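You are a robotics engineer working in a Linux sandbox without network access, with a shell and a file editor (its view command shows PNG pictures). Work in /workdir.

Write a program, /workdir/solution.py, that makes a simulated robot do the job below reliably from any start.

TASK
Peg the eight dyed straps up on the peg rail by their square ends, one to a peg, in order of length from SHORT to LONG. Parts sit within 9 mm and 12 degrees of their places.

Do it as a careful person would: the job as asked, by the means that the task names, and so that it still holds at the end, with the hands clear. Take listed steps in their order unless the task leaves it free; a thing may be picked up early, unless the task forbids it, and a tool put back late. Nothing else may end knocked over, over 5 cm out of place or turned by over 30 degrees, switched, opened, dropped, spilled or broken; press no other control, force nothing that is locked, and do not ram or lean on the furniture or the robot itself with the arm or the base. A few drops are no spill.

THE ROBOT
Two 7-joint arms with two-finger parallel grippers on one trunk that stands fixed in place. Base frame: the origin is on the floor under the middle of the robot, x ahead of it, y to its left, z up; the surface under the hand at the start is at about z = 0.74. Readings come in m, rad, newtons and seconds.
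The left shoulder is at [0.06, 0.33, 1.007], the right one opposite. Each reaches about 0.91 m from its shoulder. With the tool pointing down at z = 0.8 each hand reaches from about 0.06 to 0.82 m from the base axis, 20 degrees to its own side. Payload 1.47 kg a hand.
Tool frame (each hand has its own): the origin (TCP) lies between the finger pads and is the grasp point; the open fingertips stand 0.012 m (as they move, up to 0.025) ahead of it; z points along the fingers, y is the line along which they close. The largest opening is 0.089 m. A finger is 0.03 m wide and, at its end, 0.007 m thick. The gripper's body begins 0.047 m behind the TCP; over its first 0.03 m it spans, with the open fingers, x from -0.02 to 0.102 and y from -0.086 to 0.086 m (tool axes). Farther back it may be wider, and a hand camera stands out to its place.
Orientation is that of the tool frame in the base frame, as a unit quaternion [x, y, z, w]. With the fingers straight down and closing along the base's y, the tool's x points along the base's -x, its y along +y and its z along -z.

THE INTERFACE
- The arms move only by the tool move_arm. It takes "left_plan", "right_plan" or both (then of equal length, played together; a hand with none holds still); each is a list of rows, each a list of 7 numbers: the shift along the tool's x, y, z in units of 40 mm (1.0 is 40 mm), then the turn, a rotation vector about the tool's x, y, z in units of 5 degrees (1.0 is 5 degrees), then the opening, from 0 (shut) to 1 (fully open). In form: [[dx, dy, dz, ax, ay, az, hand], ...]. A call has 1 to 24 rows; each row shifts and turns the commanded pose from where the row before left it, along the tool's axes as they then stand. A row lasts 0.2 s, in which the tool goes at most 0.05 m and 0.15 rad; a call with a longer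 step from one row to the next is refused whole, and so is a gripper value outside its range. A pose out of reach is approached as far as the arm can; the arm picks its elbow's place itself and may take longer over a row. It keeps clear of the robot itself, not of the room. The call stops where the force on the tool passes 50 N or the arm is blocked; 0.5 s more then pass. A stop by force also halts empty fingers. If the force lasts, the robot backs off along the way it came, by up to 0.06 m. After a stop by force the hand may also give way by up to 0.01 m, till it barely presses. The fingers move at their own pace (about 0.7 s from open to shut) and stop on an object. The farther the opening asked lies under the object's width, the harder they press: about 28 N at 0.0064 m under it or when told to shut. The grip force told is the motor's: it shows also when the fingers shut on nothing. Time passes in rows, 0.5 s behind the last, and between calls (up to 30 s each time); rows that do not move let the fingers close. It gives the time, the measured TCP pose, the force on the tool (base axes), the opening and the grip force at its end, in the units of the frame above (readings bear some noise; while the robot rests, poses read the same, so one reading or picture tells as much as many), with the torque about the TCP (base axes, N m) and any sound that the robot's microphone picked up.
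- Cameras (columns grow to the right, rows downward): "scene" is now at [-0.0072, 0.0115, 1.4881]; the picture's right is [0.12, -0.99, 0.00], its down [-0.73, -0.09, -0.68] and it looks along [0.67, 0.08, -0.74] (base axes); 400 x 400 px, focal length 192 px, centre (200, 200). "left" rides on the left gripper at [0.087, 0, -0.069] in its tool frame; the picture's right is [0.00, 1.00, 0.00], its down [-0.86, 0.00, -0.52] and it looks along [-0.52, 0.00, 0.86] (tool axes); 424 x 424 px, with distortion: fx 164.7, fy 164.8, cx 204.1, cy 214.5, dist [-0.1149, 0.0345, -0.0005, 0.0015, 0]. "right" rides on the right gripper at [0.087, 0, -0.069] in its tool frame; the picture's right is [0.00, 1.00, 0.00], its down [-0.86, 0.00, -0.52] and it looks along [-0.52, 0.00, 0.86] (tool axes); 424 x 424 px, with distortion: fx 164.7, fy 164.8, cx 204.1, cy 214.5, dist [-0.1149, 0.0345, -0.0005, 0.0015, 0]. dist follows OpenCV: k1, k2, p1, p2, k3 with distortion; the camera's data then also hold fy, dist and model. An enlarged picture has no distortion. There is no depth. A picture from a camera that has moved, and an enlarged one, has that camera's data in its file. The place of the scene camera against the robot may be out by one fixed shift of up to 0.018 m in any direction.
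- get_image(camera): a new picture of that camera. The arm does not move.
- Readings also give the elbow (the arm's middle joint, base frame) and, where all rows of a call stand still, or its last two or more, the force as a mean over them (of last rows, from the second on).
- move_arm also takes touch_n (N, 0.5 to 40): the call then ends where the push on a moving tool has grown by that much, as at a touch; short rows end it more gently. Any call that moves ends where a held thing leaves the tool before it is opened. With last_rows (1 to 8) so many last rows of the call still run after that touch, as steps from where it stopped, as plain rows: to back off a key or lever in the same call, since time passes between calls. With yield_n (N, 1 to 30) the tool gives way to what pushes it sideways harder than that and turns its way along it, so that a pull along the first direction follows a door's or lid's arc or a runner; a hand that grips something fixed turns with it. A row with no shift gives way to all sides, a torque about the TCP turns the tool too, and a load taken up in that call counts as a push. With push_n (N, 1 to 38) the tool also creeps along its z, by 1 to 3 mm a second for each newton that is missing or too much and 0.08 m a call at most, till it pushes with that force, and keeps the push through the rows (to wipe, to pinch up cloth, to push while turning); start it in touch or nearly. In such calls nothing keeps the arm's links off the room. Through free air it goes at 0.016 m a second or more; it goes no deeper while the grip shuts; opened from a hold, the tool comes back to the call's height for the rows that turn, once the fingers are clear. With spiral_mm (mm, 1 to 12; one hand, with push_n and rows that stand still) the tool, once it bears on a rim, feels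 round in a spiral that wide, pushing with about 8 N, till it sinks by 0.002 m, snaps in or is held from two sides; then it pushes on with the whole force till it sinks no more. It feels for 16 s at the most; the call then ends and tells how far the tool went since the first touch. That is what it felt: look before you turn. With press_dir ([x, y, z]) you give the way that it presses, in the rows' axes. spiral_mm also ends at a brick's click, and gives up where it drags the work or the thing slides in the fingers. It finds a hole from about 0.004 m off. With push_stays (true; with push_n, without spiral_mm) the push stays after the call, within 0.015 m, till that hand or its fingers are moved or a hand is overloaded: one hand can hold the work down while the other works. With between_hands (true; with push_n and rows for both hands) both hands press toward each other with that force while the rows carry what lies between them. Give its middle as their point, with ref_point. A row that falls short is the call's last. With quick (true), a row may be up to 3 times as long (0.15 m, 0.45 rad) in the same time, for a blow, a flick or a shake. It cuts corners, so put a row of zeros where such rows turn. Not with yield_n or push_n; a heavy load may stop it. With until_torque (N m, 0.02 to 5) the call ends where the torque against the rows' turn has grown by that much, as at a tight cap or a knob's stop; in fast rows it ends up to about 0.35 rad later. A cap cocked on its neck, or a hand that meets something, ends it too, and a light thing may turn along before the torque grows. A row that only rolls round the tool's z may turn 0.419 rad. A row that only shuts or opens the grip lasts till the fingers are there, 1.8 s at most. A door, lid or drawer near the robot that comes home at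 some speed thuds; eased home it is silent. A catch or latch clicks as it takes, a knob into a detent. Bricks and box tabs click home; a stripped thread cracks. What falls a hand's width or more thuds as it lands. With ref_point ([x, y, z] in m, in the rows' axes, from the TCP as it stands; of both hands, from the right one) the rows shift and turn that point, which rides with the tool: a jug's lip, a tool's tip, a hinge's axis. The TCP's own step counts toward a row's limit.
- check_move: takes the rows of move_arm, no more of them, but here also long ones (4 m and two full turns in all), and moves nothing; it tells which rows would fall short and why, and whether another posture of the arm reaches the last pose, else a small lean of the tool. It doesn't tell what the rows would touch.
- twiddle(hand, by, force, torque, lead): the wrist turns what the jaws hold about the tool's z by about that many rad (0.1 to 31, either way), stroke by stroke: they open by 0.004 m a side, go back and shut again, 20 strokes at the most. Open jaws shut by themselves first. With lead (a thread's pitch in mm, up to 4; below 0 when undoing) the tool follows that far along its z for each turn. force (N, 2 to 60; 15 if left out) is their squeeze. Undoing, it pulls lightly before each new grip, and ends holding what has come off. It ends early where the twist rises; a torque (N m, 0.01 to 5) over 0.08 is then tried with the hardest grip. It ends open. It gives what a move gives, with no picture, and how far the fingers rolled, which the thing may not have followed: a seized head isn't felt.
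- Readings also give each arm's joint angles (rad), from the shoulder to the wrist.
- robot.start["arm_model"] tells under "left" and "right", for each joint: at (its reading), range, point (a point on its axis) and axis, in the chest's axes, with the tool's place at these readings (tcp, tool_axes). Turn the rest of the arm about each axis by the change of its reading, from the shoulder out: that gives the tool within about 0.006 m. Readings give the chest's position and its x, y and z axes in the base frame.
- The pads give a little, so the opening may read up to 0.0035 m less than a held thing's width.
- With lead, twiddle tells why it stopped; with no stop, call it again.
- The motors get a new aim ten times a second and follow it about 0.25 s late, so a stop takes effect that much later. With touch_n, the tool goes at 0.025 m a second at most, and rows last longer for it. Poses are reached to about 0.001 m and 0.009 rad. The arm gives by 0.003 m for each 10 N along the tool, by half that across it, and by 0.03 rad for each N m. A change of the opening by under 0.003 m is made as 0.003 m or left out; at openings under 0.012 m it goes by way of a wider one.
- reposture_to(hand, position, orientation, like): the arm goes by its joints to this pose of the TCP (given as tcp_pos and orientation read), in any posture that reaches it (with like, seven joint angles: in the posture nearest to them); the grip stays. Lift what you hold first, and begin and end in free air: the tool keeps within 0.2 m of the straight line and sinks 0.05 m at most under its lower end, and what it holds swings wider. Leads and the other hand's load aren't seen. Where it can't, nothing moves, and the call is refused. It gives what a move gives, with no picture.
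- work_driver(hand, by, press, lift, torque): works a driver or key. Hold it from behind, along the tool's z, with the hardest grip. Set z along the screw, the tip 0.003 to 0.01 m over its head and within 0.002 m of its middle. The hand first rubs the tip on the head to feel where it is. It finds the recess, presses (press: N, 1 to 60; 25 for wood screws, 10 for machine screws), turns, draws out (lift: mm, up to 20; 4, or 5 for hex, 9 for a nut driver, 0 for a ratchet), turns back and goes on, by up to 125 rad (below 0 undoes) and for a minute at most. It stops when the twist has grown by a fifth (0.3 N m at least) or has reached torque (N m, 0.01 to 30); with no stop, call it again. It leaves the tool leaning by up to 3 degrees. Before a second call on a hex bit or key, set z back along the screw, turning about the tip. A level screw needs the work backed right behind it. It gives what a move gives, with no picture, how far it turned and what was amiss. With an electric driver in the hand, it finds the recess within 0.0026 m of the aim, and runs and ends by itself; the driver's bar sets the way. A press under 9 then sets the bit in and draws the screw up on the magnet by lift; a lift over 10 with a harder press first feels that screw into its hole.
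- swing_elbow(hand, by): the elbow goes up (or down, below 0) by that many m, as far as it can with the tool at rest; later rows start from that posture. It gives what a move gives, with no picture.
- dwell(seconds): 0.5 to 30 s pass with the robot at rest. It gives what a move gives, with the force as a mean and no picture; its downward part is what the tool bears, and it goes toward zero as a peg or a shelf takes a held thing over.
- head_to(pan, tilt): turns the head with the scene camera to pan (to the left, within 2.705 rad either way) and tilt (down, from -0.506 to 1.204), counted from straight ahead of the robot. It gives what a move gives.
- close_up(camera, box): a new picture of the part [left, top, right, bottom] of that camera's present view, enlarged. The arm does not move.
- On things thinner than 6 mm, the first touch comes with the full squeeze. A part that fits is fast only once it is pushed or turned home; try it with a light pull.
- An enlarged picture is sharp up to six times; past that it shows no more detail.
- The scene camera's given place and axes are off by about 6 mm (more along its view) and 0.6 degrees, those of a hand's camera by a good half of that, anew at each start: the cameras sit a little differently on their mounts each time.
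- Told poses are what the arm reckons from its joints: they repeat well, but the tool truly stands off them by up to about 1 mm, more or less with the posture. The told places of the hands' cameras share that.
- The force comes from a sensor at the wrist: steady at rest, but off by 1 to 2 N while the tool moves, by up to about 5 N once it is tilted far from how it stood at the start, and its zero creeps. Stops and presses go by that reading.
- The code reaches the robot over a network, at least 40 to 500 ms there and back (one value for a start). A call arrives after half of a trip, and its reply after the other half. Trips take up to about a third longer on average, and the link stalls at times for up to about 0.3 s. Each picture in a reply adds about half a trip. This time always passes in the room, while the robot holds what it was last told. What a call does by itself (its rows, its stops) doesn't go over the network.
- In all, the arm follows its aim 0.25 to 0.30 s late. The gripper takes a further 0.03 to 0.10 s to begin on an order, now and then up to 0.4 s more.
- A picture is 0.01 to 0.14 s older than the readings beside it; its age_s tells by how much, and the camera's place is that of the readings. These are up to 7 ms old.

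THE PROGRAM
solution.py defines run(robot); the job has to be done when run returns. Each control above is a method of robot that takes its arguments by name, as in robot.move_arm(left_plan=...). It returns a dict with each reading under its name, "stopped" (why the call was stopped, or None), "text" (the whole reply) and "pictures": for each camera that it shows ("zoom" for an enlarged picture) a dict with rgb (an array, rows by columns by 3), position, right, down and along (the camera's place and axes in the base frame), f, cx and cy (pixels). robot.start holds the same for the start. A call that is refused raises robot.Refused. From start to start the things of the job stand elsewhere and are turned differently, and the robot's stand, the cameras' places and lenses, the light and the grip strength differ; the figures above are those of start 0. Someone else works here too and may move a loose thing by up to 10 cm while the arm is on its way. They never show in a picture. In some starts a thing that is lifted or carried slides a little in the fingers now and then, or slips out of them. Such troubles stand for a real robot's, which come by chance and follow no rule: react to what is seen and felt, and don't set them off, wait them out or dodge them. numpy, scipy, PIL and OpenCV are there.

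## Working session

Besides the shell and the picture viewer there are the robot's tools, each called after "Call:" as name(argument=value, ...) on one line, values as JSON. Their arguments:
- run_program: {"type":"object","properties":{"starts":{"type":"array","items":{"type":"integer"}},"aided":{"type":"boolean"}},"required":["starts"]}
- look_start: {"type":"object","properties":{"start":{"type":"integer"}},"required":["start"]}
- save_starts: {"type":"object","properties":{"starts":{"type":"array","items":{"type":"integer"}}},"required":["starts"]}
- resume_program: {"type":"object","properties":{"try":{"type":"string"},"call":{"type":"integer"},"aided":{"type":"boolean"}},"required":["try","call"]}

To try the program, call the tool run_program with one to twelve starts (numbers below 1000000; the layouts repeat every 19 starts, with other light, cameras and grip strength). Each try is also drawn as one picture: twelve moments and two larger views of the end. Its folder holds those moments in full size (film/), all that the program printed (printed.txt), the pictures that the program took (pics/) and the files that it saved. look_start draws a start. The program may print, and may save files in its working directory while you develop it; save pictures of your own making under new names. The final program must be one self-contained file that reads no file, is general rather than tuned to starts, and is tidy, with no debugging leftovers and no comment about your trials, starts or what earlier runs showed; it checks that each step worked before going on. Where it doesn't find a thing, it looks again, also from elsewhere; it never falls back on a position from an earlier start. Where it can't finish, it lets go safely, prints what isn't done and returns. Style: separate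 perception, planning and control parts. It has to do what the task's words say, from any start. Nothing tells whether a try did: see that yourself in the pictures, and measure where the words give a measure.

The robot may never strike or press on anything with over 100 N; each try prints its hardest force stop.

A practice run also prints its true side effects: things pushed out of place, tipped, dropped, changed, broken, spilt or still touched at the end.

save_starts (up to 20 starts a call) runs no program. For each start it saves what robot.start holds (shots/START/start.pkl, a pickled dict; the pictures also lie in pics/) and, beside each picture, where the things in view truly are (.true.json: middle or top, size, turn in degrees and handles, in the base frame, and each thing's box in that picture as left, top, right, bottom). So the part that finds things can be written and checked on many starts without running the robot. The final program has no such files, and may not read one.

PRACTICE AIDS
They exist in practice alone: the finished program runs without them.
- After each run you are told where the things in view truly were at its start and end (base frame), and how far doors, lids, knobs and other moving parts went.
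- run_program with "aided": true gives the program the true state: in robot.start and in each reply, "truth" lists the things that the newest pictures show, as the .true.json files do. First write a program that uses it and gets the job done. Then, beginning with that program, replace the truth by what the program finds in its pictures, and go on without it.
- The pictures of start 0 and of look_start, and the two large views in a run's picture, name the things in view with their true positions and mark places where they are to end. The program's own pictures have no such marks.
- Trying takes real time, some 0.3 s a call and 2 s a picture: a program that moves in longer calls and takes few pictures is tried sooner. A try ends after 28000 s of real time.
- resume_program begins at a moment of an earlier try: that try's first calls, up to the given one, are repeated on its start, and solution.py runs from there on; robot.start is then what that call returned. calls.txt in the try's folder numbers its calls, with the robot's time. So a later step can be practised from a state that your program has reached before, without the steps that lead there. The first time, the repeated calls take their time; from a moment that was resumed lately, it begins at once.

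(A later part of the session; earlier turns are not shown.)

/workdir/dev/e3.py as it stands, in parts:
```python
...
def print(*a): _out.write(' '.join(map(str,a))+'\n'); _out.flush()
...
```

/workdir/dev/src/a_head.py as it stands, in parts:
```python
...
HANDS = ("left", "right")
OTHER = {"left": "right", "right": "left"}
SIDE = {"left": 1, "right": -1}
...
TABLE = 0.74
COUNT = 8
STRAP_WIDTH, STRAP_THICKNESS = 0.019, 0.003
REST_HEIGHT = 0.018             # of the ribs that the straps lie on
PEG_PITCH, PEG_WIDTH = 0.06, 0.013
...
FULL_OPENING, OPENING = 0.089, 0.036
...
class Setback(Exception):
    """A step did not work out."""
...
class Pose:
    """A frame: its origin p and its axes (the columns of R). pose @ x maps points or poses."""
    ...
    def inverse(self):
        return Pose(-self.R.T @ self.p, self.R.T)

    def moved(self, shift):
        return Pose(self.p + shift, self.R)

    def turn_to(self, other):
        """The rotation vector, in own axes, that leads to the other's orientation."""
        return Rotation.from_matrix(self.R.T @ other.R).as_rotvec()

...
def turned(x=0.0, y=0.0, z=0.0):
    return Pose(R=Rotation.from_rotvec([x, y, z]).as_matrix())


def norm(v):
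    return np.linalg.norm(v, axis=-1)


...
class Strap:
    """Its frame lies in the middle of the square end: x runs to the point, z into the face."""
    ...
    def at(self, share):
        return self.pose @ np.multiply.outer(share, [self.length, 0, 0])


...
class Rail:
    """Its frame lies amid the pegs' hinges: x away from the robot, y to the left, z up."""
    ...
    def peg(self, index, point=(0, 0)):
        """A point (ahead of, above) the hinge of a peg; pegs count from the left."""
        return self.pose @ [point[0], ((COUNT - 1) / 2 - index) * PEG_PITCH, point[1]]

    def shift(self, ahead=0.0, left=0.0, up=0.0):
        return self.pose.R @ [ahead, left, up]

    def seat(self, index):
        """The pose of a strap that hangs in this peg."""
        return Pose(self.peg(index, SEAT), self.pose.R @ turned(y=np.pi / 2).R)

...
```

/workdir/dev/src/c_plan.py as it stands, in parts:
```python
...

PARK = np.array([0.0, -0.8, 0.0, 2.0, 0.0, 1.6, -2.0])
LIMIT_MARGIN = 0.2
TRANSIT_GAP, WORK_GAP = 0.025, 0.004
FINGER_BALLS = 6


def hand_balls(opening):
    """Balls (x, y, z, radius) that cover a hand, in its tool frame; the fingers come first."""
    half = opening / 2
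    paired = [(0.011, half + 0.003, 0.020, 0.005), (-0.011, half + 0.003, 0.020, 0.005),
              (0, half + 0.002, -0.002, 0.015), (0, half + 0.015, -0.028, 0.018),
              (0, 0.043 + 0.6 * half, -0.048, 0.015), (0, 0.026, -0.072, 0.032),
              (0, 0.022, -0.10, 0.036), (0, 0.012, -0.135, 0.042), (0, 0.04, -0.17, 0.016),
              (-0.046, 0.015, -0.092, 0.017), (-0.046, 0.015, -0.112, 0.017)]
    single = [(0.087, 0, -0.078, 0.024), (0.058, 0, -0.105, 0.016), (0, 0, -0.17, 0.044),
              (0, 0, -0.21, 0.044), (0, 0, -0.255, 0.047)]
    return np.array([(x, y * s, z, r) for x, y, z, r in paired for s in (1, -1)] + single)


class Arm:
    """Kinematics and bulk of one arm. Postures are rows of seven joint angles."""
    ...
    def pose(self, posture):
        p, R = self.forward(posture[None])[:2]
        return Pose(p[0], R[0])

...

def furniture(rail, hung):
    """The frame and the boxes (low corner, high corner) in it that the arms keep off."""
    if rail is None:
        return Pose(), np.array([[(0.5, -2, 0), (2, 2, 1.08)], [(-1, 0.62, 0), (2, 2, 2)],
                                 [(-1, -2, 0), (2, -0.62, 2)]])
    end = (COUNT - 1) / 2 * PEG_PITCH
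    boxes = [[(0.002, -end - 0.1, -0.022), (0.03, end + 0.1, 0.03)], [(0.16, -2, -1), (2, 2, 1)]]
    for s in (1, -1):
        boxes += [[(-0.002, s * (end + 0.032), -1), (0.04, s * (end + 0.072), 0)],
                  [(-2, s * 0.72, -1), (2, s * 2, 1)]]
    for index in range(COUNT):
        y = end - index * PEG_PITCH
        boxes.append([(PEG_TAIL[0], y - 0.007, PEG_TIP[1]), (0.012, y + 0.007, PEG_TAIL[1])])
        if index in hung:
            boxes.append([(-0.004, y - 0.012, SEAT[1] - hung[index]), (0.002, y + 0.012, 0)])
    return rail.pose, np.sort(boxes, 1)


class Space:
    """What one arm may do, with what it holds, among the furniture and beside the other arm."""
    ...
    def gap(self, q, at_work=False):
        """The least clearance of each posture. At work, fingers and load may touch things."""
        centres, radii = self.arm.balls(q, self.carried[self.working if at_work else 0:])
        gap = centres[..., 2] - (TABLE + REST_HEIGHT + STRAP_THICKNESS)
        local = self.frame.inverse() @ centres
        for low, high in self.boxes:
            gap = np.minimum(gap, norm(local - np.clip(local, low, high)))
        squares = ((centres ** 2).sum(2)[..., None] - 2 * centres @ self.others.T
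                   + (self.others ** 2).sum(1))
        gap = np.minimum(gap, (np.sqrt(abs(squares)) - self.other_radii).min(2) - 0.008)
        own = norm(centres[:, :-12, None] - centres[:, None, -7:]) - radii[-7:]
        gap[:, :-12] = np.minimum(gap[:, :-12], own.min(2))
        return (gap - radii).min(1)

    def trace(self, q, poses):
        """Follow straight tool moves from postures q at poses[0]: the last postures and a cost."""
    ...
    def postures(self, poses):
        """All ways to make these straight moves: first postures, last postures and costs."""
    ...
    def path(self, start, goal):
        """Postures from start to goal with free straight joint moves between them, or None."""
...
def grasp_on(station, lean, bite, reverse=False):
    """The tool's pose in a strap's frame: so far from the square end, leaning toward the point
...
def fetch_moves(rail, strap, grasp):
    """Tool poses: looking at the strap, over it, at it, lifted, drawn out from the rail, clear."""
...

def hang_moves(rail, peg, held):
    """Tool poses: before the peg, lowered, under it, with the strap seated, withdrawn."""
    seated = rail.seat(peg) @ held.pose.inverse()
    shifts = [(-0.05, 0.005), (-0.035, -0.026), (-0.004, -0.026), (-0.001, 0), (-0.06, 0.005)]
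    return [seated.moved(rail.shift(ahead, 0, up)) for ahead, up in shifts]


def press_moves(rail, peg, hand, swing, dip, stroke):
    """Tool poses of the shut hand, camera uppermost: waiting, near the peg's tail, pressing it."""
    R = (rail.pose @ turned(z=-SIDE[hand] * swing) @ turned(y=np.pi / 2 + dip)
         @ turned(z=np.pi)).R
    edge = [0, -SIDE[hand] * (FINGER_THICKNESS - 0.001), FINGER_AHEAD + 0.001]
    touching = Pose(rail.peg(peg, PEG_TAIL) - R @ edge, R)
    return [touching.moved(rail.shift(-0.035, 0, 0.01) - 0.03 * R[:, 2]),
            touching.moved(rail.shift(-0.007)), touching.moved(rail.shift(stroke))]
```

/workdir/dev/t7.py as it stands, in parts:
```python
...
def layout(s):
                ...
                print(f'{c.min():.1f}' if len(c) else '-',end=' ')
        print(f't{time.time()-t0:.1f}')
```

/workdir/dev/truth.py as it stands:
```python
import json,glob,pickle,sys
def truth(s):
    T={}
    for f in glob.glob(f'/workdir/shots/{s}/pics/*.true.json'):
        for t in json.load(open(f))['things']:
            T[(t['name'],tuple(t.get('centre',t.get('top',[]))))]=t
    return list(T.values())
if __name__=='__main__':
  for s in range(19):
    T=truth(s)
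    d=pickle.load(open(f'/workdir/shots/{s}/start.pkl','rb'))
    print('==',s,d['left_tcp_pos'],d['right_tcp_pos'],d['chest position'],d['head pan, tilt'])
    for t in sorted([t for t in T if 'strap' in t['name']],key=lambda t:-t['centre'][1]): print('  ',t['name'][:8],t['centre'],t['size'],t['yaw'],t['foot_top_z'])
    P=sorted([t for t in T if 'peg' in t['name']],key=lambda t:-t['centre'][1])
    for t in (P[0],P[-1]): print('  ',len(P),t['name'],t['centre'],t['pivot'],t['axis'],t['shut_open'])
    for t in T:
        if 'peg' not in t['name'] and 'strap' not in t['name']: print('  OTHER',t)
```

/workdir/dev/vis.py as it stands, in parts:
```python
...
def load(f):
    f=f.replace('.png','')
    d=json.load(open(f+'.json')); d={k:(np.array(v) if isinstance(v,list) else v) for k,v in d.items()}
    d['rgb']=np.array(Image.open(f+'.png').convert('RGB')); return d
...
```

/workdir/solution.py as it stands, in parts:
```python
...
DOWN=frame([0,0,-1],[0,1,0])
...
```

```bash
cd /workdir && sed -i 's/return (gap - radii).min(1)/return (gap - radii)[:, :-3].min(1)/' dev/src/c_plan.py && sed -i "s/        print(f't{time.time()-t0:.1f}')/        print(f't{time.time()-t0:.1f}'); hung[i]=strap.length/" dev/t7.py && python3 dev/t7.py 3 11 4 1 10
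```

```text
== 3 [0.68  0.    1.025] 8 [0.33177824 0.3300461  1.23794738]
0 l0:F l10:4.1 l20:3.5 r0:F r10:3.0 r20:3.1 | 1.1 0.6 0.5 0.8 0.6 0.5 1.4 1.0 0.6 t1.2
1 l0:F l10:3.6 l20:3.5 r0:F r10:2.9 r20:2.7 | 0.7 0.6 0.5 1.6 1.1 0.5 2.6 1.6 0.7 t0.9
2 l0:F l10:F l20:3.3 r0:F r10:3.5 r20:3.6 | 0.7 0.6 0.5 1.6 1.1 0.5 2.6 1.6 0.7 t0.9
3 l0:F l10:4.3 l20:4.0 r0:F r10:4.1 r20:3.8 | 0.8 0.6 0.5 1.6 1.1 0.5 2.6 1.6 0.7 t1.2
4 l0:F l10:5.4 l20:5.1 r0:F r10:F r20:5.0 | 0.8 0.6 0.5 1.6 1.1 0.5 2.6 1.6 0.7 t0.9
5 l0:F l10:4.0 l20:H r0:F r10:4.4 r20:H | 0.7 0.6 0.5 1.6 1.1 0.5 2.6 1.6 0.7 t0.9
6 l0:F l0*:F l10:F l10*:F l20:H l20*:F r0:F r0*:F r10:F r10*:F r20:H r20*:F | t1.3
7 l0:F l0*:F l10:FH l10*:F l20:H l20*:F r0:F r0*:F r10:FH r10*:F r20:H r20*:F | t1.2
== 11 [0.78  0.05  1.025] 8 [0.33182474 0.3298865  1.23832086]
0 l0:3.4 l10:3.1 l20:3.7 r0:H r10:H r20:H | - - - - - - - - - t0.7
1 l0:3.8 l10:3.6 l20:3.3 r0:F r10:FH r20:H | 0.9 0.9 - 1.8 1.3 - 2.7 1.9 - t0.8
2 l0:3.3 l10:3.5 l20:3.6 r0:3.2 r10:3.2 r20:3.7 | 0.8 0.7 0.5 1.7 1.1 0.5 2.6 1.6 0.7 t0.8
3 l0:3.6 l10:3.4 l20:4.2 r0:3.1 r10:2.9 r20:3.8 | 0.8 0.7 0.6 1.7 1.1 0.6 2.6 1.6 0.7 t0.9
4 l0:3.5 l10:3.7 l20:4.9 r0:F r10:F r20:F | 2.1 0.7 0.6 1.7 1.1 0.6 2.6 1.6 0.8 t0.8
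5 l0:3.2 l10:4.0 l20:H r0:3.3 r10:4.2 r20:H | 1.2 0.7 0.6 1.7 1.1 0.6 2.6 1.6 0.8 t0.9
6 l0:3.6 l0*:3.2 l10:5.1 l10*:3.1 l20:H l20*:3.2 r0:F r0*:F r10:5.1 r10*:F r20:H r20*:3.2 | 1.8 0.7 0.6 1.7 1.1 0.6 2.6 1.6 0.7 t1.3
7 l0:4.2 l0*:3.2 l10:H l10*:3.1 l20:H l20*:3.3 r0:4.1 r0*:3.3 r10:H r10*:3.6 r20:H r20*:3.3 | 1.1 0.7 0.5 0.9 0.7 0.5 1.5 1.0 0.6 t1.3
== 4 [ 0.58  -0.05   1.025] 8 [0.33171531 0.33005778 1.23812717]
0 l0:F l10:3.4 l20:3.2 r0:F r10:3.2 r20:3.1 | 0.8 0.6 0.5 0.8 0.6 0.5 1.4 1.0 0.6 t0.8
1 l0:5.1 l10:3.2 l20:3.2 r0:4.7 r10:2.8 r20:2.8 | 0.8 0.6 0.5 1.6 1.1 0.5 2.6 1.5 0.6 t1.0
2 l0:F l10:3.1 l20:3.2 r0:F r10:3.2 r20:3.6 | 0.9 0.6 0.5 1.6 1.1 0.5 2.6 1.5 0.6 t0.8
3 l0:F l10:2.9 l20:3.8 r0:F r10:3.1 r20:4.0 | 0.7 0.6 0.5 1.6 1.1 0.5 2.6 1.5 0.6 t0.9
4 l0:F l10:3.9 l20:4.8 r0:F r10:3.8 r20:4.7 | 0.8 0.6 0.5 1.6 1.1 0.5 2.6 1.5 0.6 t0.9
5 l0:F l10:3.7 l20:H r0:F r10:4.6 r20:H | 0.7 0.6 0.5 1.6 1.0 0.5 2.6 1.5 0.6 t0.9
6 l0:F l0*:F l10:5.4 l10*:F l20:H l20*:F r0:F r0*:F r10:6.2 r10*:F r20:H r20*:F | 0.7 0.6 0.5 1.6 1.1 0.5 2.6 1.5 0.7 t1.6
7 l0:F l0*:F l10:H l10*:F l20:H l20*:F r0:F r0*:F r10:H r10*:F r20:H r20*:F | t1.3
== 1 [ 0.68  -0.1    1.025] 8 [0.33187068 0.32996903 1.23806203]
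0 l0:3.6 l10:3.3 l20:3.1 r0:3.3 r10:3.2 r20:3.2 | 0.7 0.6 0.5 1.6 1.1 0.5 2.6 1.6 0.7 t1.0
1 l0:3.2 l10:3.0 l20:3.0 r0:3.0 r10:3.0 r20:3.1 | 0.8 0.6 0.5 1.7 1.1 0.5 2.6 1.6 0.7 t0.9
2 l0:F l10:F l20:F r0:3.6 r10:3.4 r20:3.6 | 0.8 0.6 0.5 1.6 1.1 0.5 2.6 1.6 0.7 t0.8
3 l0:2.9 l10:2.7 l20:3.6 r0:3.5 r10:3.3 r20:4.2 | 0.7 0.6 0.5 1.6 1.1 0.5 2.6 1.6 0.7 t0.9
4 l0:3.1 l10:3.4 l20:4.7 r0:3.7 r10:3.7 r20:5.0 | 0.7 0.6 0.5 1.6 1.1 0.5 2.6 1.6 0.7 t0.9
5 l0:F l10:F l20:H r0:4.4 r10:4.5 r20:H | - 1.4 0.6 1.7 1.1 0.6 2.6 1.6 0.7 t0.8
6 l0:3.4 l0*:3.0 l10:4.8 l10*:2.9 l20:H l20*:3.0 r0:4.1 r0*:3.7 r10:5.4 r10*:4.5 r20:H r20*:3.6 | 1.8 0.6 0.5 1.6 1.1 0.5 2.6 1.6 0.7 t1.4
7 l0:H l0*:H l10:H l10*:H l20:H l20*:H r0:5.9 r0*:4.6 r10:H r10*:4.6 r20:H r20*:3.7 | - 1.1 - - 1.3 - 2.7 1.7 - t1.4
== 10 [0.58  0.05  1.025] 8 [0.33193021 0.32994849 1.23802511]
0 l0:6.1 l10:6.2 l20:4.6 r0:3.0 r10:2.9 r20:3.0 | 1.1 0.6 0.5 0.8 0.6 0.5 1.4 1.0 0.6 t0.9
1 l0:4.8 l10:4.4 l20:3.9 r0:3.1 r10:2.5 r20:2.5 | 0.7 0.6 0.5 1.6 1.1 0.5 2.6 1.5 0.7 t1.5
2 l0:3.4 l10:3.2 l20:3.5 r0:3.2 r10:3.0 r20:3.3 | 0.7 0.6 0.5 1.6 1.0 0.5 2.6 1.5 0.6 t1.1
3 l0:3.5 l10:3.3 l20:4.3 r0:2.9 r10:2.7 r20:3.6 | 0.7 0.6 0.5 1.6 1.0 0.5 2.6 1.5 0.6 t0.9
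4 l0:F l10:3.8 l20:5.1 r0:F r10:3.5 r20:4.5 | 0.7 0.6 0.5 1.6 1.1 0.5 2.6 1.5 0.6 t0.9
5 l0:3.1 l10:3.8 l20:H r0:3.3 r10:4.1 r20:H | 1.5 0.6 0.5 1.6 1.0 0.5 2.6 1.5 0.6 t0.9
6 l0:4.3 l0*:F l10:5.1 l10*:F l20:H l20*:4.9 r0:3.8 r0*:F r10:4.8 r10*:F r20:H r20*:4.6 | - 0.7 0.5 1.6 1.1 0.5 2.6 1.5 0.6 t1.5
7 l0:4.1 l0*:F l10:H l10*:F l20:H l20*:3.2 r0:4.5 r0*:F r10:H r10*:F r20:H r20*:3.4 | 0.8 0.6 0.5 0.8 0.6 0.5 1.4 1.0 0.6 t1.6
```

```bash
cd /workdir/dev/src && python3 - <<'EOF'
s=open('c_plan.py').read()
s=s.replace("""              (-0.046, 0.015, -0.092, 0.017), (-0.046, 0.015, -0.112, 0.017)]
    single = [(0.087, 0, -0.078, 0.024), (0.058, 0, -0.105, 0.016), (0, 0, -0.17, 0.044),
              (0, 0, -0.21, 0.044), (0, 0, -0.255, 0.047)]""","""              (-0.046, 0.015, -0.092, 0.017), (-0.046, 0.015, -0.112, 0.017),
              (0.086, 0.007, -0.078, 0.018)]
    single = [(0.058, 0, -0.105, 0.016), (0, 0, -0.17, 0.044), (0, 0, -0.21, 0.044),
              (0, 0, -0.255, 0.047)]""")
s=s.replace('''def furniture(rail, hung):
    """The frame and the boxes (low corner, high corner) in it that the arms keep off."""''','''def furniture(rail, hung, lying):
    """The frame and the boxes (low corner, high corner) in it that the arms keep off."""''')
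s=s.replace("""                  [(-2, s * 0.72, -1), (2, s * 2, 1)]]
""","""                  [(-0.24, s * (end + 0.032), -1), (0, s * (end + 0.072), table + 0.015)],
                  [(-2, s * 0.72, -1), (2, s * 2, 1)]]
    if lying:
        ends = rail.pose.inverse() @ np.vstack([strap.at([0, 1]) for strap in lying])
        boxes.append([ends.min(0) - (0.01, 0.03, 1), ends.max(0) + (0.01, 0.03, 0.001)])
""")
s=s.replace("""    end = (COUNT - 1) / 2 * PEG_PITCH
    boxes =""","""    end, table = (COUNT - 1) / 2 * PEG_PITCH, TABLE - rail.pose.p[2]
    boxes =""")
s=s.replace("gap = centres[..., 2] - (TABLE + REST_HEIGHT + STRAP_THICKNESS)","gap = centres[..., 2] - TABLE")
a=s.index('def hang_moves'); b=s.index('def press_moves')
s=s[:a]+'''def hang_moves(rail, peg, held):
    """Tool poses: before the peg, lowered, under it, in it, upright in it, withdrawn.
    A strap that was taken with a lean goes in aslant, which keeps the wrist off the table."""
    lean = np.arcsin(-held.pose.R[2, 0])
    upright = rail.seat(peg) @ held.pose.inverse()
    aslant = rail.seat(peg) @ turned(y=np.clip(0.6 * lean, 0, 0.2)) @ held.pose.inverse()
    way_in = [(-0.05, 0.01), (-0.035, -0.026), (-0.005, -0.026), (-0.002, 0)]
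    return ([aslant.moved(rail.shift(ahead, 0, up)) for ahead, up in way_in]
            + [upright.moved(rail.shift(-0.001)), upright.moved(rail.shift(-0.06, 0, 0.015))])


'''+s[b:]
s+='''
def plan_fetch(spaces, postures, rail, strap, peg):
    """The best hand, grasp, and postures to begin the fetching and the hanging in, or None."""
    best, least = None, np.inf
    for hand, lean in product(HANDS, np.radians([0, 8, 15, 22])):
        grasp = grasp_on(strap.length / 2 - 0.008, lean, 0.011)
        first, last, fetching = spaces[hand].postures(fetch_moves(rail, strap, grasp))
        if not len(first):
            continue
        held = replace(strap, pose=grasp.inverse())
        stage, _, hanging = spaces[hand].postures(hang_moves(rail, peg, held))
        if not len(stage):
            continue
        fetching += 0.15 * norm(first - postures[hand]) + 2 * lean
        cost = fetching[:, None] + hanging + 0.5 * norm(last[:, None] - stage)
        if cost.min() < least:
            i, j = np.unravel_index(cost.argmin(), cost.shape)
            best, least = (hand, grasp, first[i], stage[j]), cost.min()
    return best


def plan_press(space, posture, rail, peg, hand):
    """The tool poses that press a peg open and the posture to begin them in, or None."""
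    toward = rail.pose.R.T @ (rail.peg(peg) - space.arm.points[0])
    outstretched = np.degrees(np.arctan2(-SIDE[hand] * toward[1], toward[0])), 14
    best, least = None, np.inf
    for rank, (swing, dip) in enumerate([(35, 25), (45, 30), (35, 40), (55, 40), outstretched]):
        poses = press_moves(rail, peg, hand, *np.radians([swing, dip]), PRESS_STROKE)
        first, _, cost = space.postures(poses if dip > 14 else poses[:2])
        cost += 0.3 * norm(first - posture) + 0.5 * rank
        if len(first) and cost.min() < least:
            best, least = (poses, first[cost.argmin()]), cost.min()
    return best

'''
s=s.replace("FINGER_BALLS = 6\n","FINGER_BALLS = 6\nPRESS_STROKE = 0.016\n")
s=s.replace("PARK = np.array([0.0, -0.8, 0.0, 2.0, 0.0, 1.6, -2.0])","PARK = np.array([0.1, -0.8, 0.0, 2.2, 0.0, 1.6, -2.2])")
open('c_plan.py','w').write(s)
EOF
cat > /workdir/dev/t8.py <<'EOF'
from t7 import *
for s in map(int,sys.argv[1:]):
    st=pickle.load(open(f'/workdir/shots/{s}/start.pkl','rb')); arms={h:Arm(st,h) for h in HANDS}
    rail,S=layout(s); hung={}; print('==',s,rail.pose.p,end=' ')
    Q={h:np.array(st[h+'_joint angles']) for h in HANDS}; t0=time.time()
    def go(h,q,ob,w=OPENING,load=None):
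        sp=Space(arms,h,Q[OTHER[h]],ob,w,load); p=sp.path(Q[h],q); g=sp.gap(np.array([Q[h],q])).min(); Q[h]=q
        return ('X' if p is None else f'{sum(abs(a-b).max() for a,b in zip(p,p[1:])):.0f}')+(f'(g{g*1000:.0f})' if g<0.015 else '')
    print([go(h,PARK,furniture(None,{},[])) for h in HANDS],np.round(arms['left'].pose(PARK).p,2))
    for i,strap in enumerate(S):
        ob=furniture(rail,hung,S)
        pl=plan_fetch({h:Space(arms,h,PARK,ob) for h in HANDS},Q,rail,strap,i)
        if not pl: print(i,'NOPLAN',end=' | '); continue
        h,g,q0,q1=pl; o=OTHER[h]; held=Strap(g.inverse(),strap.length); r=[go(o,PARK,ob),go(h,q0,ob)]
        sp=Space(arms,h,PARK,ob); q,c1=sp.trace(q0[None],fetch_moves(rail,strap,g)); Q[h]=q[0]
        r.append(go(h,q1,ob,0.019,held)); M=hang_moves(rail,i,held)
        qa,c2=sp.trace(q1[None],M[:5])
        pp=plan_press(Space(arms,o,qa[0],ob,0),Q[o],rail,i,o)
        r.append(go(o,pp[1],ob,0) if pp else 'NOPRESS'); Q[h]=sp.trace(q1[None],M)[0][0]; hung[i]=strap.length
        print(f'{h[0]}{np.degrees(np.arcsin(-held.pose.R[2,0])):.0f} {c1[0]:.1f} {c2[0]:.1f}',','.join(r),end=' | ')
    print(f't{time.time()-t0:.0f}')
EOF
cd /workdir/dev && export OMP_NUM_THREADS=1 OPENBLAS_NUM_THREADS=1; (python3 t8.py 0 1 2 3 4 5 6 7 8 > /tmp/a.txt 2>&1 & python3 t8.py 9 10 11 12 13 14 15 16 17 18 > /tmp/b.txt 2>&1; wait); cat /tmp/a.txt /tmp/b.txt
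```

```text
== 0 [0.73  0.05  1.025] ['1', '1'] [0.32 0.3  1.15]
l-0 0.7 0.7 0,2,2,2 | r15 0.6 0.6 3,2,1,2 | r-0 0.8 0.6 2,2,1,2 | r-0 0.7 0.6 2,1,1,2 | l-0 0.8 0.6 2,3,2,2 | l-0 0.7 0.6 2,2,2,2 | l-0 0.8 0.6 2,2,2,2 | l-0 0.7 1.0 2,1,2,2 | t13
== 1 [ 0.68  -0.1    1.025] ['1', '1'] [0.32 0.3  1.15]
r-0 0.8 0.6 0,2,2,2 | r-0 0.7 0.6 2,1,1,2 | r15 0.7 0.6 2,2,2,2(g11) | l-0 0.7 0.6 3,3,1,2 | l-0 0.8 0.6 2,1,1,2 | l15 0.6 0.6 2,1,1,2 | l-0 0.7 0.8 2,1,1,2 | r-0 0.8 2.1 2,2,3,3 | t10
== 2 [0.73  0.05  1.025] ['1', '1'] [0.32 0.3  1.15]
l-0 0.8 0.7 0,1,2,2 | r15 0.6 0.6 3,2,1,2 | r-0 0.8 0.6 2,2,1,2 | r-0 0.7 0.6 2,1,1,2 | l15 0.6 0.6 2,4,2,2 | l-0 0.7 0.6 2,2,2,2 | l-0 0.8 0.6 2,2,2,2 | l-0 0.7 1.0 2,2,2,2 | t9
== 3 [0.68  0.    1.025] ['1', '1'] [0.32 0.3  1.15]
r15 0.7 0.6 0,2,1,2 | r15 0.6 0.6 2,1,1,2 | r15 0.6 0.6 2,2,2,2 | r22 0.6 0.8 2,1,2,2 | r22 0.7 0.7 2,1,1,2 | l15 0.6 0.6 2,2,2,2 | l22 0.7 1.5 2,2,2,2 | l22 0.8 2.3 2,2,1,2 | t8
== 4 [ 0.58  -0.05   1.025] ['1', '1'] [0.32 0.3  1.15]
r8 0.7 0.7 0,1,2,2 | r15 0.7 0.6 2,1,1,2 | r8 0.7 0.7 2,2,2,2 | l8 0.7 0.7 2,2,2,2 | r15 0.6 0.7 2,3,2,2 | l15 0.6 0.6 2,2,1,2 | l15 0.9 1.0 2,2,1,1 | l15 1.0 1.6 1,2,1,1 | t9
== 5 [0.73  0.05  1.025] ['1', '1'] [0.32 0.3  1.15]
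l-0 0.7 0.7 0,2,2,2 | r15 0.6 0.6 3,2,1,2 | r-0 0.8 0.6 2,2,2,2 | r-0 0.7 0.6 2,1,1,2 | l-0 0.8 0.6 2,3,2,2 | l-0 0.7 0.6 2,2,1,2 | l-0 0.7 0.6 2,2,2,2 | l-0 0.7 1.0 2,1,2,2 | t9
== 6 [0.63  0.05  1.025] ['1', '1'] [0.32 0.3  1.15]
r-0 0.9 0.6 0,2,1,1 | r-0 0.7 0.6 1,1,1,2 | r-0 0.8 0.6 2,3,2,2 | r-0 0.7 0.6 2,2,1,2 | r-0 0.7 0.6 2,1,1,2 | l-0 0.7 0.6 3,4,1,2 | l-0 0.8 0.6 2,3,2,2 | l-0 0.8 1.0 2,2,1,2 | t9
== 7 [0.68  0.    1.025] ['1', '1'] [0.32 0.3  1.15]
r-0 0.8 0.6 0,2,1,2 | r-0 0.7 0.6 2,1,1,2 | r-0 0.8 0.6 2,1,1,2 | r-0 0.7 0.6 2,1,1,2 | r15 0.6 0.7 2,1,1,2 | l-0 0.7 0.6 2,2,1,2 | l-0 0.8 0.6 2,1,2,2 | l-0 0.7 1.0 2,1,2,2 | t9
== 8 [0.73  0.05  1.025] ['1', '1'] [0.32 0.3  1.15]
l-0 0.7 0.7 0,2,2,2 | r8 0.6 0.7 3,2,1,2 | r-0 0.7 0.6 2,2,2,2 | r-0 0.7 0.6 2,1,2,2 | l-0 0.8 0.6 2,2,2,2 | l-0 0.7 0.6 2,2,2,2 | l-0 0.8 0.6 2,1,2,2 | l-0 0.7 1.0 2,1,2,2 | t9
== 9 [0.68  0.05  1.025] ['1', '1'] [0.32 0.3  1.15]
r-0 0.8 0.8 0,2,1,1 | r-0 0.7 0.6 1,1,1,2 | r-0 0.8 0.6 2,1,1,2 | r-0 0.7 0.6 2,1,1,2 | r8 0.6 0.7 2,1,2,2 | l-0 0.7 0.6 2,3,1,2 | l-0 0.8 0.6 2,2,1,2 | l-0 0.8 1.0 2,1,2,2 | t13
== 10 [0.58  0.05  1.025] ['1', '1'] [0.32 0.3  1.15]
r-0 0.8 0.6 0,1,2,1 | r8 0.6 0.6 1,1,1,1 | r-0 1.2 0.6 1,2,1,2 | r15 0.6 0.6 2,1,1,2 | r8 1.2 0.7 2,1,2,2 | l-0 0.8 0.6 2,3,2,2 | r8 0.6 0.9 2,3,2,2 | l-0 0.8 0.9 2,2,2,2 | t10
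== 11 [0.78  0.05  1.025] ['1', '1'] [0.32 0.3  1.15]
l-0 0.8 0.7 0,2,2,2 | l15 0.6 0.7 2,3,2,2 | r8 0.6 0.7 3,3,2,2 | r-0 0.7 0.7 2,2,1,2 | l8 0.6 0.6 2,4,2,2 | l-0 0.7 0.7 2,3,2,2 | l-0 0.8 0.7 2,2,2,2 | r-0 0.7 1.0 2,2,3,2 | t9
== 12 [0.68  0.05  1.025] ['1', '1'] [0.32 0.3  1.15]
r-0 0.8 0.8 0,2,1,1 | r-0 0.7 0.6 1,1,1,2 | r-0 0.8 0.6 2,1,1,2 | r-0 0.7 0.6 2,1,1,2 | r-0 0.7 0.6 2,1,2,2 | l-0 0.7 0.6 3,3,1,2 | l-0 0.8 0.6 2,1,2,2 | l-0 0.8 1.0 2,1,2,2 | t8
== 13 [0.73  0.05  1.025] ['1', '1'] [0.32 0.3  1.15]
l-0 0.7 0.7 0,2,2,2 | r22 0.6 0.8 3,2,1,2 | r-0 0.7 0.6 2,2,2,2 | r-0 0.7 0.6 2,1,1,2 | l-0 0.7 0.6 2,3,2,2 | l-0 0.7 0.6 2,2,2,2 | l-0 0.7 0.6 2,2,2,2 | l-0 0.7 1.0 2,1,2,2 | t8
== 14 [0.78  0.    1.025] ['1', '1'] [0.32 0.3  1.15]
l-0 0.7 0.7 0,2,2,2 | r8 0.6 0.7 3,2,1,2 | r-0 0.8 0.7 2,2,2,2 | r-0 0.7 0.7 2,1,2,2 | l-0 0.7 0.7 3,3,2,2 | l8 0.6 0.7 2,1,2,2 | l-0 0.7 0.8 2,2,2,2 | r-0 0.7 1.0 2,2,2,2 | t9
== 15 [0.78  0.05  1.025] ['1', '1'] [0.32 0.3  1.15]
l-0 0.8 0.7 0,1,2,2 | l15 0.6 0.7 2,3,2,2 | r8 0.6 0.7 3,3,2,2 | r-0 0.7 0.7 2,2,1,2 | l8 0.6 0.6 2,5,2,2 | l-0 0.7 0.7 2,3,2,2 | l-0 0.8 0.7 2,2,2,2 | r-0 0.7 1.0 2,2,3,2 | t8
== 16 [0.63  0.    1.025] ['1', '1'] [0.32 0.3  1.15]
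r-0 0.8 0.6 0,2,1,2 | r-0 0.7 0.6 2,1,1,2 | r8 0.7 0.6 2,3,2,2 | r-0 0.7 0.6 2,2,1,2 | r-0 0.7 0.6 2,1,2,2 | l-0 0.7 0.6 3,2,1,2 | l-0 0.8 0.6 2,1,1,2 | l-0 0.8 0.9 2,1,1,2 | t10
== 17 [0.68  0.    1.025] ['1', '1'] [0.32 0.3  1.15]
r8 0.7 0.7 0,2,2,2 | r-0 0.7 0.6 2,1,1,2 | r8 0.9 0.7 2,1,2,2 | r-0 0.7 0.6 2,2,2,2 | r-0 0.7 0.6 2,2,2,2 | l15 0.6 0.6 2,2,1,2 | l-0 0.8 0.6 2,2,1,2 | l-0 1.0 1.0 2,2,2,2 | t8
== 18 [ 0.58  -0.05   1.025] ['1', '1'] [0.32 0.3  1.15]
r-0 0.9 0.6 0,1,2,2 | r-0 0.8 0.7 2,2,1,2 | r-0 0.9 0.6 2,4,3,2 | r-0 0.8 0.7 2,2,2,2 | l-0 0.8 0.6 2,2,2,1 | l-0 0.8 0.6 1,2,1,2 | l-0 0.8 0.6 2,3,2,1 | l-0 0.9 0.9 1,2,1,1 | t9
```

```bash
cd /workdir/dev/src && cat > b_see.py <<'EOF'

# ===================================================================================== perception

class View:
    """A picture with its camera. The camera's frame: x to the right, y down, z along the view."""

    def __init__(self, picture, correction=Pose()):
        axes = np.column_stack([picture["right"], picture["down"], picture["along"]])
        self.pose = Pose(picture["position"], Rotation.from_matrix(axes).as_matrix()) @ correction
        self.focal = np.array([picture["f"], picture.get("fy", picture["f"])])
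        self.centre = np.array([picture["cx"], picture["cy"]]) - 0.5
        self.radial = picture.get("dist", (0, 0))[:2]
        self.rgb = np.asarray(picture["rgb"], np.float32)

    def pixels(self, points):
        local = self.pose.inverse() @ points
        flat = local[..., :2] / np.maximum(local[..., 2:], 1e-3)
        square = np.minimum((flat ** 2).sum(-1, keepdims=True), 3)
        bend = 1 + self.radial[0] * square + self.radial[1] * square ** 2
        return flat * bend * self.focal + self.centre

EOF
cat > d_ctl.py <<'EOF'

# ======================================================================================== control

class Body:
    """The robot's moves, readings and cameras."""

    def __init__(self, robot):
        self.robot, self.reading = robot, robot.start
        self.arms = {hand: Arm(robot.start, hand) for hand in HANDS}
        self.aim = {hand: self.pose(hand) for hand in HANDS}
        self.opening = {hand: min(self.width(hand), FULL_OPENING) for hand in HANDS}
        self.cameras = {name: View(picture) for name, picture in robot.start["pictures"].items()}
        self.mount = {hand: self.pose(hand).inverse() @ self.cameras[hand].pose for hand in HANDS}
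        self.correction = {name: Pose() for name in self.cameras}

    def pose(self, hand):
        return Pose(self.reading[hand + "_tcp_pos"],
                    Rotation.from_quat(self.reading[hand + "_orientation"]).as_matrix())

    def posture(self, hand):
        return np.array(self.reading[hand + "_joint angles"])

    def force(self, hand):
        return np.array(self.reading[hand + "_contact_force"])

    def width(self, hand):
        return self.reading[hand + "_grip_width"]

    def call(self, control, **arguments):
        try:
            return getattr(self.robot, control)(**arguments)
        except self.robot.Refused as refusal:
            raise Setback(f"{control} was refused: {refusal}") from None

    def rest(self):
        self.reading = self.call("dwell", seconds=0.5)

    def grip(self, hand, opening):
        self.opening[hand] = opening
        row = [0.0] * 6 + [opening / FULL_OPENING]
        self.reading = self.call("move_arm", **{hand + "_plan": [row]})

    def move(self, hand, goal, pace=0.015, touch=None):
        """Move the tool straight, by pace in a row. Tells whether it went all the way."""
        start = self.aim[hand]
        way, turn = goal.p - start.p, start.turn_to(goal)
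        count = min(24, int(max(norm(way) / pace, norm(turn) / (4 * pace))) + 1)
        rows = [[*(way @ start.toward(goal, k / count).R / count / 0.04).tolist(),
                 *(np.degrees(turn) / count / 5).tolist(), self.opening[hand] / FULL_OPENING]
                for k in range(count)]
        guard = {"touch_n": touch} if touch else {}
        self.reading = self.call("move_arm", **{hand + "_plan": rows}, **guard)
        if not self.reading["stopped"]:
            self.aim[hand] = goal
            return True
        share = (self.pose(hand).p - start.p) @ way / max(way @ way, 1e-9)
        on_line = touch and norm(way) > 0.005
        self.aim[hand] = start.toward(goal, share) if on_line else self.pose(hand)
        return False

    def shift(self, hand, by, **how):
        return self.move(hand, self.aim[hand].moved(by), **how)

    def follow(self, hand, path):
        """Go by the joints through these postures."""
        for start, end in zip(path, path[1:]):
            for posture in np.linspace(start, end, int(abs(end - start).max() / 0.9) + 2)[1:]:
                goal = self.arms[hand].pose(posture)
                self.reading = self.call(
                    "reposture_to", hand=hand, position=goal.p.tolist(), like=posture.tolist(),
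                    orientation=Rotation.from_matrix(goal.R).as_quat().tolist())
                self.aim[hand] = self.pose(hand) if self.reading["stopped"] else goal
                if self.reading["stopped"] or abs(self.posture(hand) - posture).max() > 0.2:
                    raise Setback(f"the {hand} arm did not get where it was sent")

    def turn_head(self, pan, tilt):
        self.reading = self.call("head_to", pan=pan, tilt=tilt)
        self.cameras["scene"] = View(self.call("get_image", camera="scene")["pictures"]["scene"])

    def look(self, name, points, margin=8):
        """An enlarged view that takes in these points, with a margin in pixels."""
        camera = self.cameras[name]
        if name in HANDS:
            camera.pose = self.pose(name) @ self.mount[name]
        told = camera.pose @ self.correction[name].inverse() @ camera.pose.inverse() @ points
        pixels, size = camera.pixels(told).reshape(-1, 2), len(camera.rgb)
        low, high = np.clip([pixels.min(0) - margin, pixels.max(0) + margin], 0, size)
        side = int(max((high - low).max(), size / 6))
        left, top = np.clip((low + high - side) / 2, 0, size - side).astype(int).tolist()
        reply = self.call("close_up", camera=name, box=[left, top, left + side, top + side])
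        return View(reply["pictures"]["zoom"], self.correction[name])

EOF
cat > e_job.py <<'EOF'

class Job:
    """The steps of the job; each checks its outcome and raises Setback where that is amiss."""

    def __init__(self, robot):
        self.body = Body(robot)
        self.rail = None
        self.straps = {}    # by peg: where its strap was last seen lying
        self.slots = []     # where the straps lay on their rest
        self.hung = {}      # by peg: the length of the strap in it

    def space(self, hand, other_posture=None, opening=OPENING, load=None):
        if other_posture is None:
            other_posture = self.body.posture(OTHER[hand])
        obstacles = furniture(self.rail, self.hung, self.slots)
        return Space(self.body.arms, hand, other_posture, obstacles, opening, load)

    def travel(self, hand, posture, load=None):
        now = self.body.posture(hand)
        if posture is PARK and abs(now - PARK).max() < 0.2:
            return
        path = self.space(hand, None, self.body.width(hand), load).path(now, posture)
        if path is None:
            raise Setback(f"no free way for the {hand} arm")
        self.body.follow(hand, path)

    def glide(self, hand, poses, **how):
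        for pose in poses:
            if not self.body.move(hand, pose, **how):
                raise Setback(f"the {hand} hand met something")

    def peg_up(self, peg):
        body, rail, strap = self.body, self.rail, self.straps[peg]
        plan = plan_fetch({hand: self.space(hand, PARK) for hand in HANDS},
                          {hand: body.posture(hand) for hand in HANDS}, rail, strap, peg)
        hand, grasp, begin, stage = plan
        helper = OTHER[hand]
        self.travel(helper, PARK)
        body.grip(hand, OPENING)
        self.travel(hand, begin)
        strap = self.see_lying(hand, strap)
        moves = fetch_moves(rail, strap, grasp)
        self.glide(hand, moves[1:2])
        self.glide(hand, moves[2:3], touch=5)
        body.grip(hand, 0)
        held = replace(strap, pose=body.pose(hand).inverse() @ strap.pose)
        held.pose.p[1] = 0
        self.glide(hand, moves[3:])
        self.travel(hand, stage, held)
        held = self.see_held(hand, held)
        moves = hang_moves(rail, peg, held)
        seated = self.space(hand).trace(body.posture(hand)[None], moves[:-1])[0][0]
        presses, begin = plan_press(self.space(helper, seated, 0), PARK, rail, peg, helper)
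        body.grip(helper, 0)
        self.travel(helper, begin)
        self.glide(helper, presses[1:2])
        body.shift(helper, rail.shift(0.014), touch=3, pace=0.002)
        note('tail at', ((body.pose(helper).p - presses[1].p) @ rail.pose.R - [0.007, 0, 0]).round(4))
        body.shift(helper, rail.shift(PRESS_STROKE), touch=22)
        self.glide(hand, moves[1:3])
        self.glide(hand, moves[3:5], touch=8)
        self.see_held(hand, held)
        self.glide(helper, presses[1::-1], pace=0.008)
        body.shift(hand, -0.0025 * UP)
        body.shift(hand, 0.0025 * UP)
        body.grip(hand, OPENING)
        self.glide(hand, moves[-1:])
        self.hung[peg] = strap.length
        self.see_hung(hand, replace(strap, pose=rail.seat(peg)))

EOF
cat > ../aid1.py <<'EOF'
import pickle
_out=open('trace.txt','w'); LOG=[]
def note(*a): _out.write(' '.join(map(str,a))+'\n'); _out.flush()
_call=Body.call
def call(self,control,**k):
    try: r=_call(self,control,**k)
    except Setback as e: note('REFUSED',e); raise
    self.last=r
    if control=='close_up':
        LOG.append(dict(tag=getattr(self,'tag',None),cam=k['camera'],box=k['box'],pic=r['pictures']['zoom'],truth=r.get('truth'),reading={a:b for a,b in self.reading.items() if a not in('pictures','truth','text')}))
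    h=k.get('hand') or ('left' if 'left_plan' in k else 'right' if 'right_plan' in k else None)
    if h: note(f"t{r['time']:.1f}",control[:4],h[0],r[h+'_tcp_pos'],'F',r[h+'_contact_force'],'w',r[h+'_grip_width'],'dq %.2f'%abs(np.array(k['like'])-r[h+'_joint angles']).max() if 'like' in k else '',(r['stopped'] or '')[:150])
    return r
Body.call=call
def true_strap(T,L):
    for t in T:
        if 'dyed' in t['name'] and abs(max(t['size'])-L)<0.005: return t
def as_strap(t):
    L=max(t['size']); R=(turned(z=np.radians(t['yaw']+90))@DOWN).R
    return Strap(Pose(np.r_[t['centre'][:2],np.mean(t['foot_top_z'])]-R[:,0]*L/2,R),L)
class Aided(Job):
    def look(s,tag,*a):
        s.body.tag=tag; s.body.look(*a); return s.body.last['truth']
    def see_lying(s,h,strap):
        t=true_strap(s.look(('lying',strap.length),h,strap.at([-0.15,1.15]),15),strap.length); n=as_strap(t)
        if norm(n.pose.p-strap.pose.p)>0.002: note('MOVED',strap.pose.p,t)
        return n
    def see_held(s,h,held):
        T=s.look(('held',held.length,held.pose.p,held.pose.R),h,s.body.pose(h)@held.at([-0.15,1.15]),15); t=true_strap(T,held.length)
        note('held',t,'exp',(s.body.pose(h)@held.at(0.5)).round(4),[t['now'] for t in T if t.get('now')])
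        if s.body.width(h)<0.01: raise Setback('lost')
        return held
    def see_hung(s,h,strap):
        t=true_strap(s.look(('hung',strap.length),h,strap.at([-0.3,1.15]),15),strap.length); note('HUNG',t,'exp',strap.at(0.5).round(4))
def run(robot):
    j=Aided(robot); b=j.body
    try:
        for h in HANDS: b.grip(h,OPENING); j.travel(h,PARK)
        b.turn_head(0,0.85)
        T=j.look(('wide',),'scene',np.array([[0.55,0.42,1.03],[0.55,-0.42,1.03]]))
        t=[t for t in T+robot.start['truth'] if 'pivot' in t][0]; k='first second third fourth fifth sixth seventh eighth'.split().index(t['name'].split()[0])
        j.rail=rail=Rail(Pose([t['pivot'][0],t['pivot'][1]+0.06*k-0.21,1.025])); LOG.append(dict(tag=('rail',),p=rail.pose.p))
        j.slots=sorted([as_strap(t) for t in T if 'dyed' in t['name']],key=lambda s:s.length); j.straps=dict(enumerate(j.slots))
        j.look(('railzoom',),'scene',np.array([rail.peg(-1.8),rail.peg(8.8)]),3)
        for y in (1,-1): j.look(('tile',),'scene',rail.pose@[[x,v*y,-0.27] for x in (-0.34,0.12) for v in (-0.05,0.3)],2)
        for h in HANDS:
            pose=Pose(rail.peg(3.5-2*SIDE[h],(-0.1,0.055)),(rail.pose@turned(y=np.radians(120))).R)
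            q,_,c=j.space(h).postures([pose]); j.travel(h,q[(c+0.3*norm(q-PARK)).argmin()])
            j.look(('fingers',),h,pose@[[0.015,0.035,0.025],[0.015,-0.035,0.025],[-0.015,0,-0.02]],5)
            j.look(('pegs',),h,np.array([rail.peg(3.5-2*SIDE[h]+d) for d in (-2.2-0.9*SIDE[h],2.2-0.9*SIDE[h])]),8)
            j.travel(h,PARK)
        for peg in range(8):
            note('=====',peg); j.peg_up(peg)
        for h in HANDS: j.travel(h,PARK)
        j.look(('end',),'scene',np.array([rail.peg(-1),rail.peg(8),rail.peg(4,(0,-0.25))]),3)
    except Setback as e: note('SETBACK',e); print(e)
    finally: pickle.dump(LOG,open('log.pkl','wb'))
EOF
cd /workdir && cat dev/src/[a-e]_*.py dev/aid1.py > solution.py
```

```text
(no output)
```

Call:
run_program(starts=[11], aided=true)

```text
start 11: the program ran to its end; ended at 68 s after 49 calls; force stops 0; side effects: pr jaw1 is still touched; pr strap1 is still touched; picture: runs/016_start11/film.png
truly, at the start (base frame, m): black dyed short strap middle [0.586, -0.022, 0.759], turned -97.0 degrees; brown dyed short strap middle [0.611, 0.184, 0.759], turned -97.0 degrees; black dyed short strap middle [0.574, -0.126, 0.759], turned -97.0 degrees; beige dyed short strap middle [0.598, 0.081, 0.759], turned -97.0 degrees; brown dyed short strap middle [0.617, 0.236, 0.759], turned -97.0 degrees; black dyed short strap middle [0.58, -0.074, 0.759], turned -97.0 degrees; red dyed short strap middle [0.604, 0.133, 0.759], turned -97.0 degrees; black dyed short strap middle [0.592, 0.029, 0.759], turned -97.0 degrees; seventh rail peg jaw middle [0.775, -0.1, 1.022], turned to -0.0 degrees (shut 0.0, open 27.0); eighth rail peg jaw middle [0.775, -0.16, 1.022], turned to -0.0 degrees (shut 0.0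, open 27.0); sixth rail peg jaw middle [0.775, -0.04, 1.022], turned to -0.0 degrees (shut 0.0, open 27.0); second rail peg jaw middle [0.775, 0.2, 1.022], turned to -0.0 degrees (shut 0.0, open 27.0)
truly, at the end (base frame, m): black dyed short strap middle [0.774, 0.26, 0.936], turned -90.0 degrees; brown dyed short strap middle [0.611, 0.184, 0.759], turned -97.0 degrees; black dyed short strap middle [0.574, -0.126, 0.759], turned -97.0 degrees; beige dyed short strap middle [0.598, 0.081, 0.759], turned -97.0 degrees; brown dyed short strap middle [0.617, 0.236, 0.759], turned -97.0 degrees; black dyed short strap middle [0.58, -0.074, 0.759], turned -97.0 degrees; red dyed short strap middle [0.604, 0.133, 0.759], turned -97.0 degrees; black dyed short strap middle [0.592, 0.029, 0.759], turned -97.0 degrees; first rail peg jaw middle [0.775, 0.26, 1.022], turned to 3.3 degrees (shut 0.0, open 27.0); second rail peg jaw middle [0.775, 0.2, 1.022], turned to -0.0 degrees (shut 0.0, open 27.0); third rail peg jaw middle [0.775, 0.14, 1.022], turned to -0.0 degrees (shut 0.0, open 27.0); fourth rail peg jaw middle [0.775, 0.08, 1.022], turned to -0.0 degrees (shut 0.0, open 27.0); fifth rail peg jaw middle [0.775, 0.02, 1.022], turned to -0.0 degrees (shut 0.0, open 27.0); sixth rail peg jaw middle [0.775, -0.04, 1.022], turned to -0.0 degrees (shut 0.0, open 27.0); strap rest middle [0.595, 0.055, 0.749], turned -97.0 degrees; seventh rail peg jaw middle [0.775, -0.1, 1.022], turned to -0.0 degrees (shut 0.0, open 27.0)
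truly, parts that move: seventh rail peg jaw turns from 0 (shut) to 27 (open) degrees: -0 at the start, -0 to -0 on the way, -0 at the end; eighth rail peg jaw turns from 0 (shut) to 27 (open) degrees: -0 at the start, -0 to -0 on the way, -0 at the end; sixth rail peg jaw turns from 0 (shut) to 27 (open) degrees: -0 at the start, -0 to -0 on the way, -0 at the end; second rail peg jaw turns from 0 (shut) to 27 (open) degrees: -0 at the start, -0 to -0 on the way, -0 at the end; first rail peg jaw turns from 0 (shut) to 27 (open) degrees: -0 at the start, -0 to 4.3 on the way, 3.3 at the end; third rail peg jaw turns from 0 (shut) to 27 (open) degrees: -0 at the start, -0 to -0 on the way, -0 at the end; fourth rail peg jaw turns from 0 (shut) to 27 (open) degrees: -0 at the start, -0 to -0 on the way, -0 at the end; fifth rail peg jaw turns from 0 (shut) to 27 (open) degrees: -0 at the start, -0 to -0 on the way, -0 at the end
the left hand met something
```

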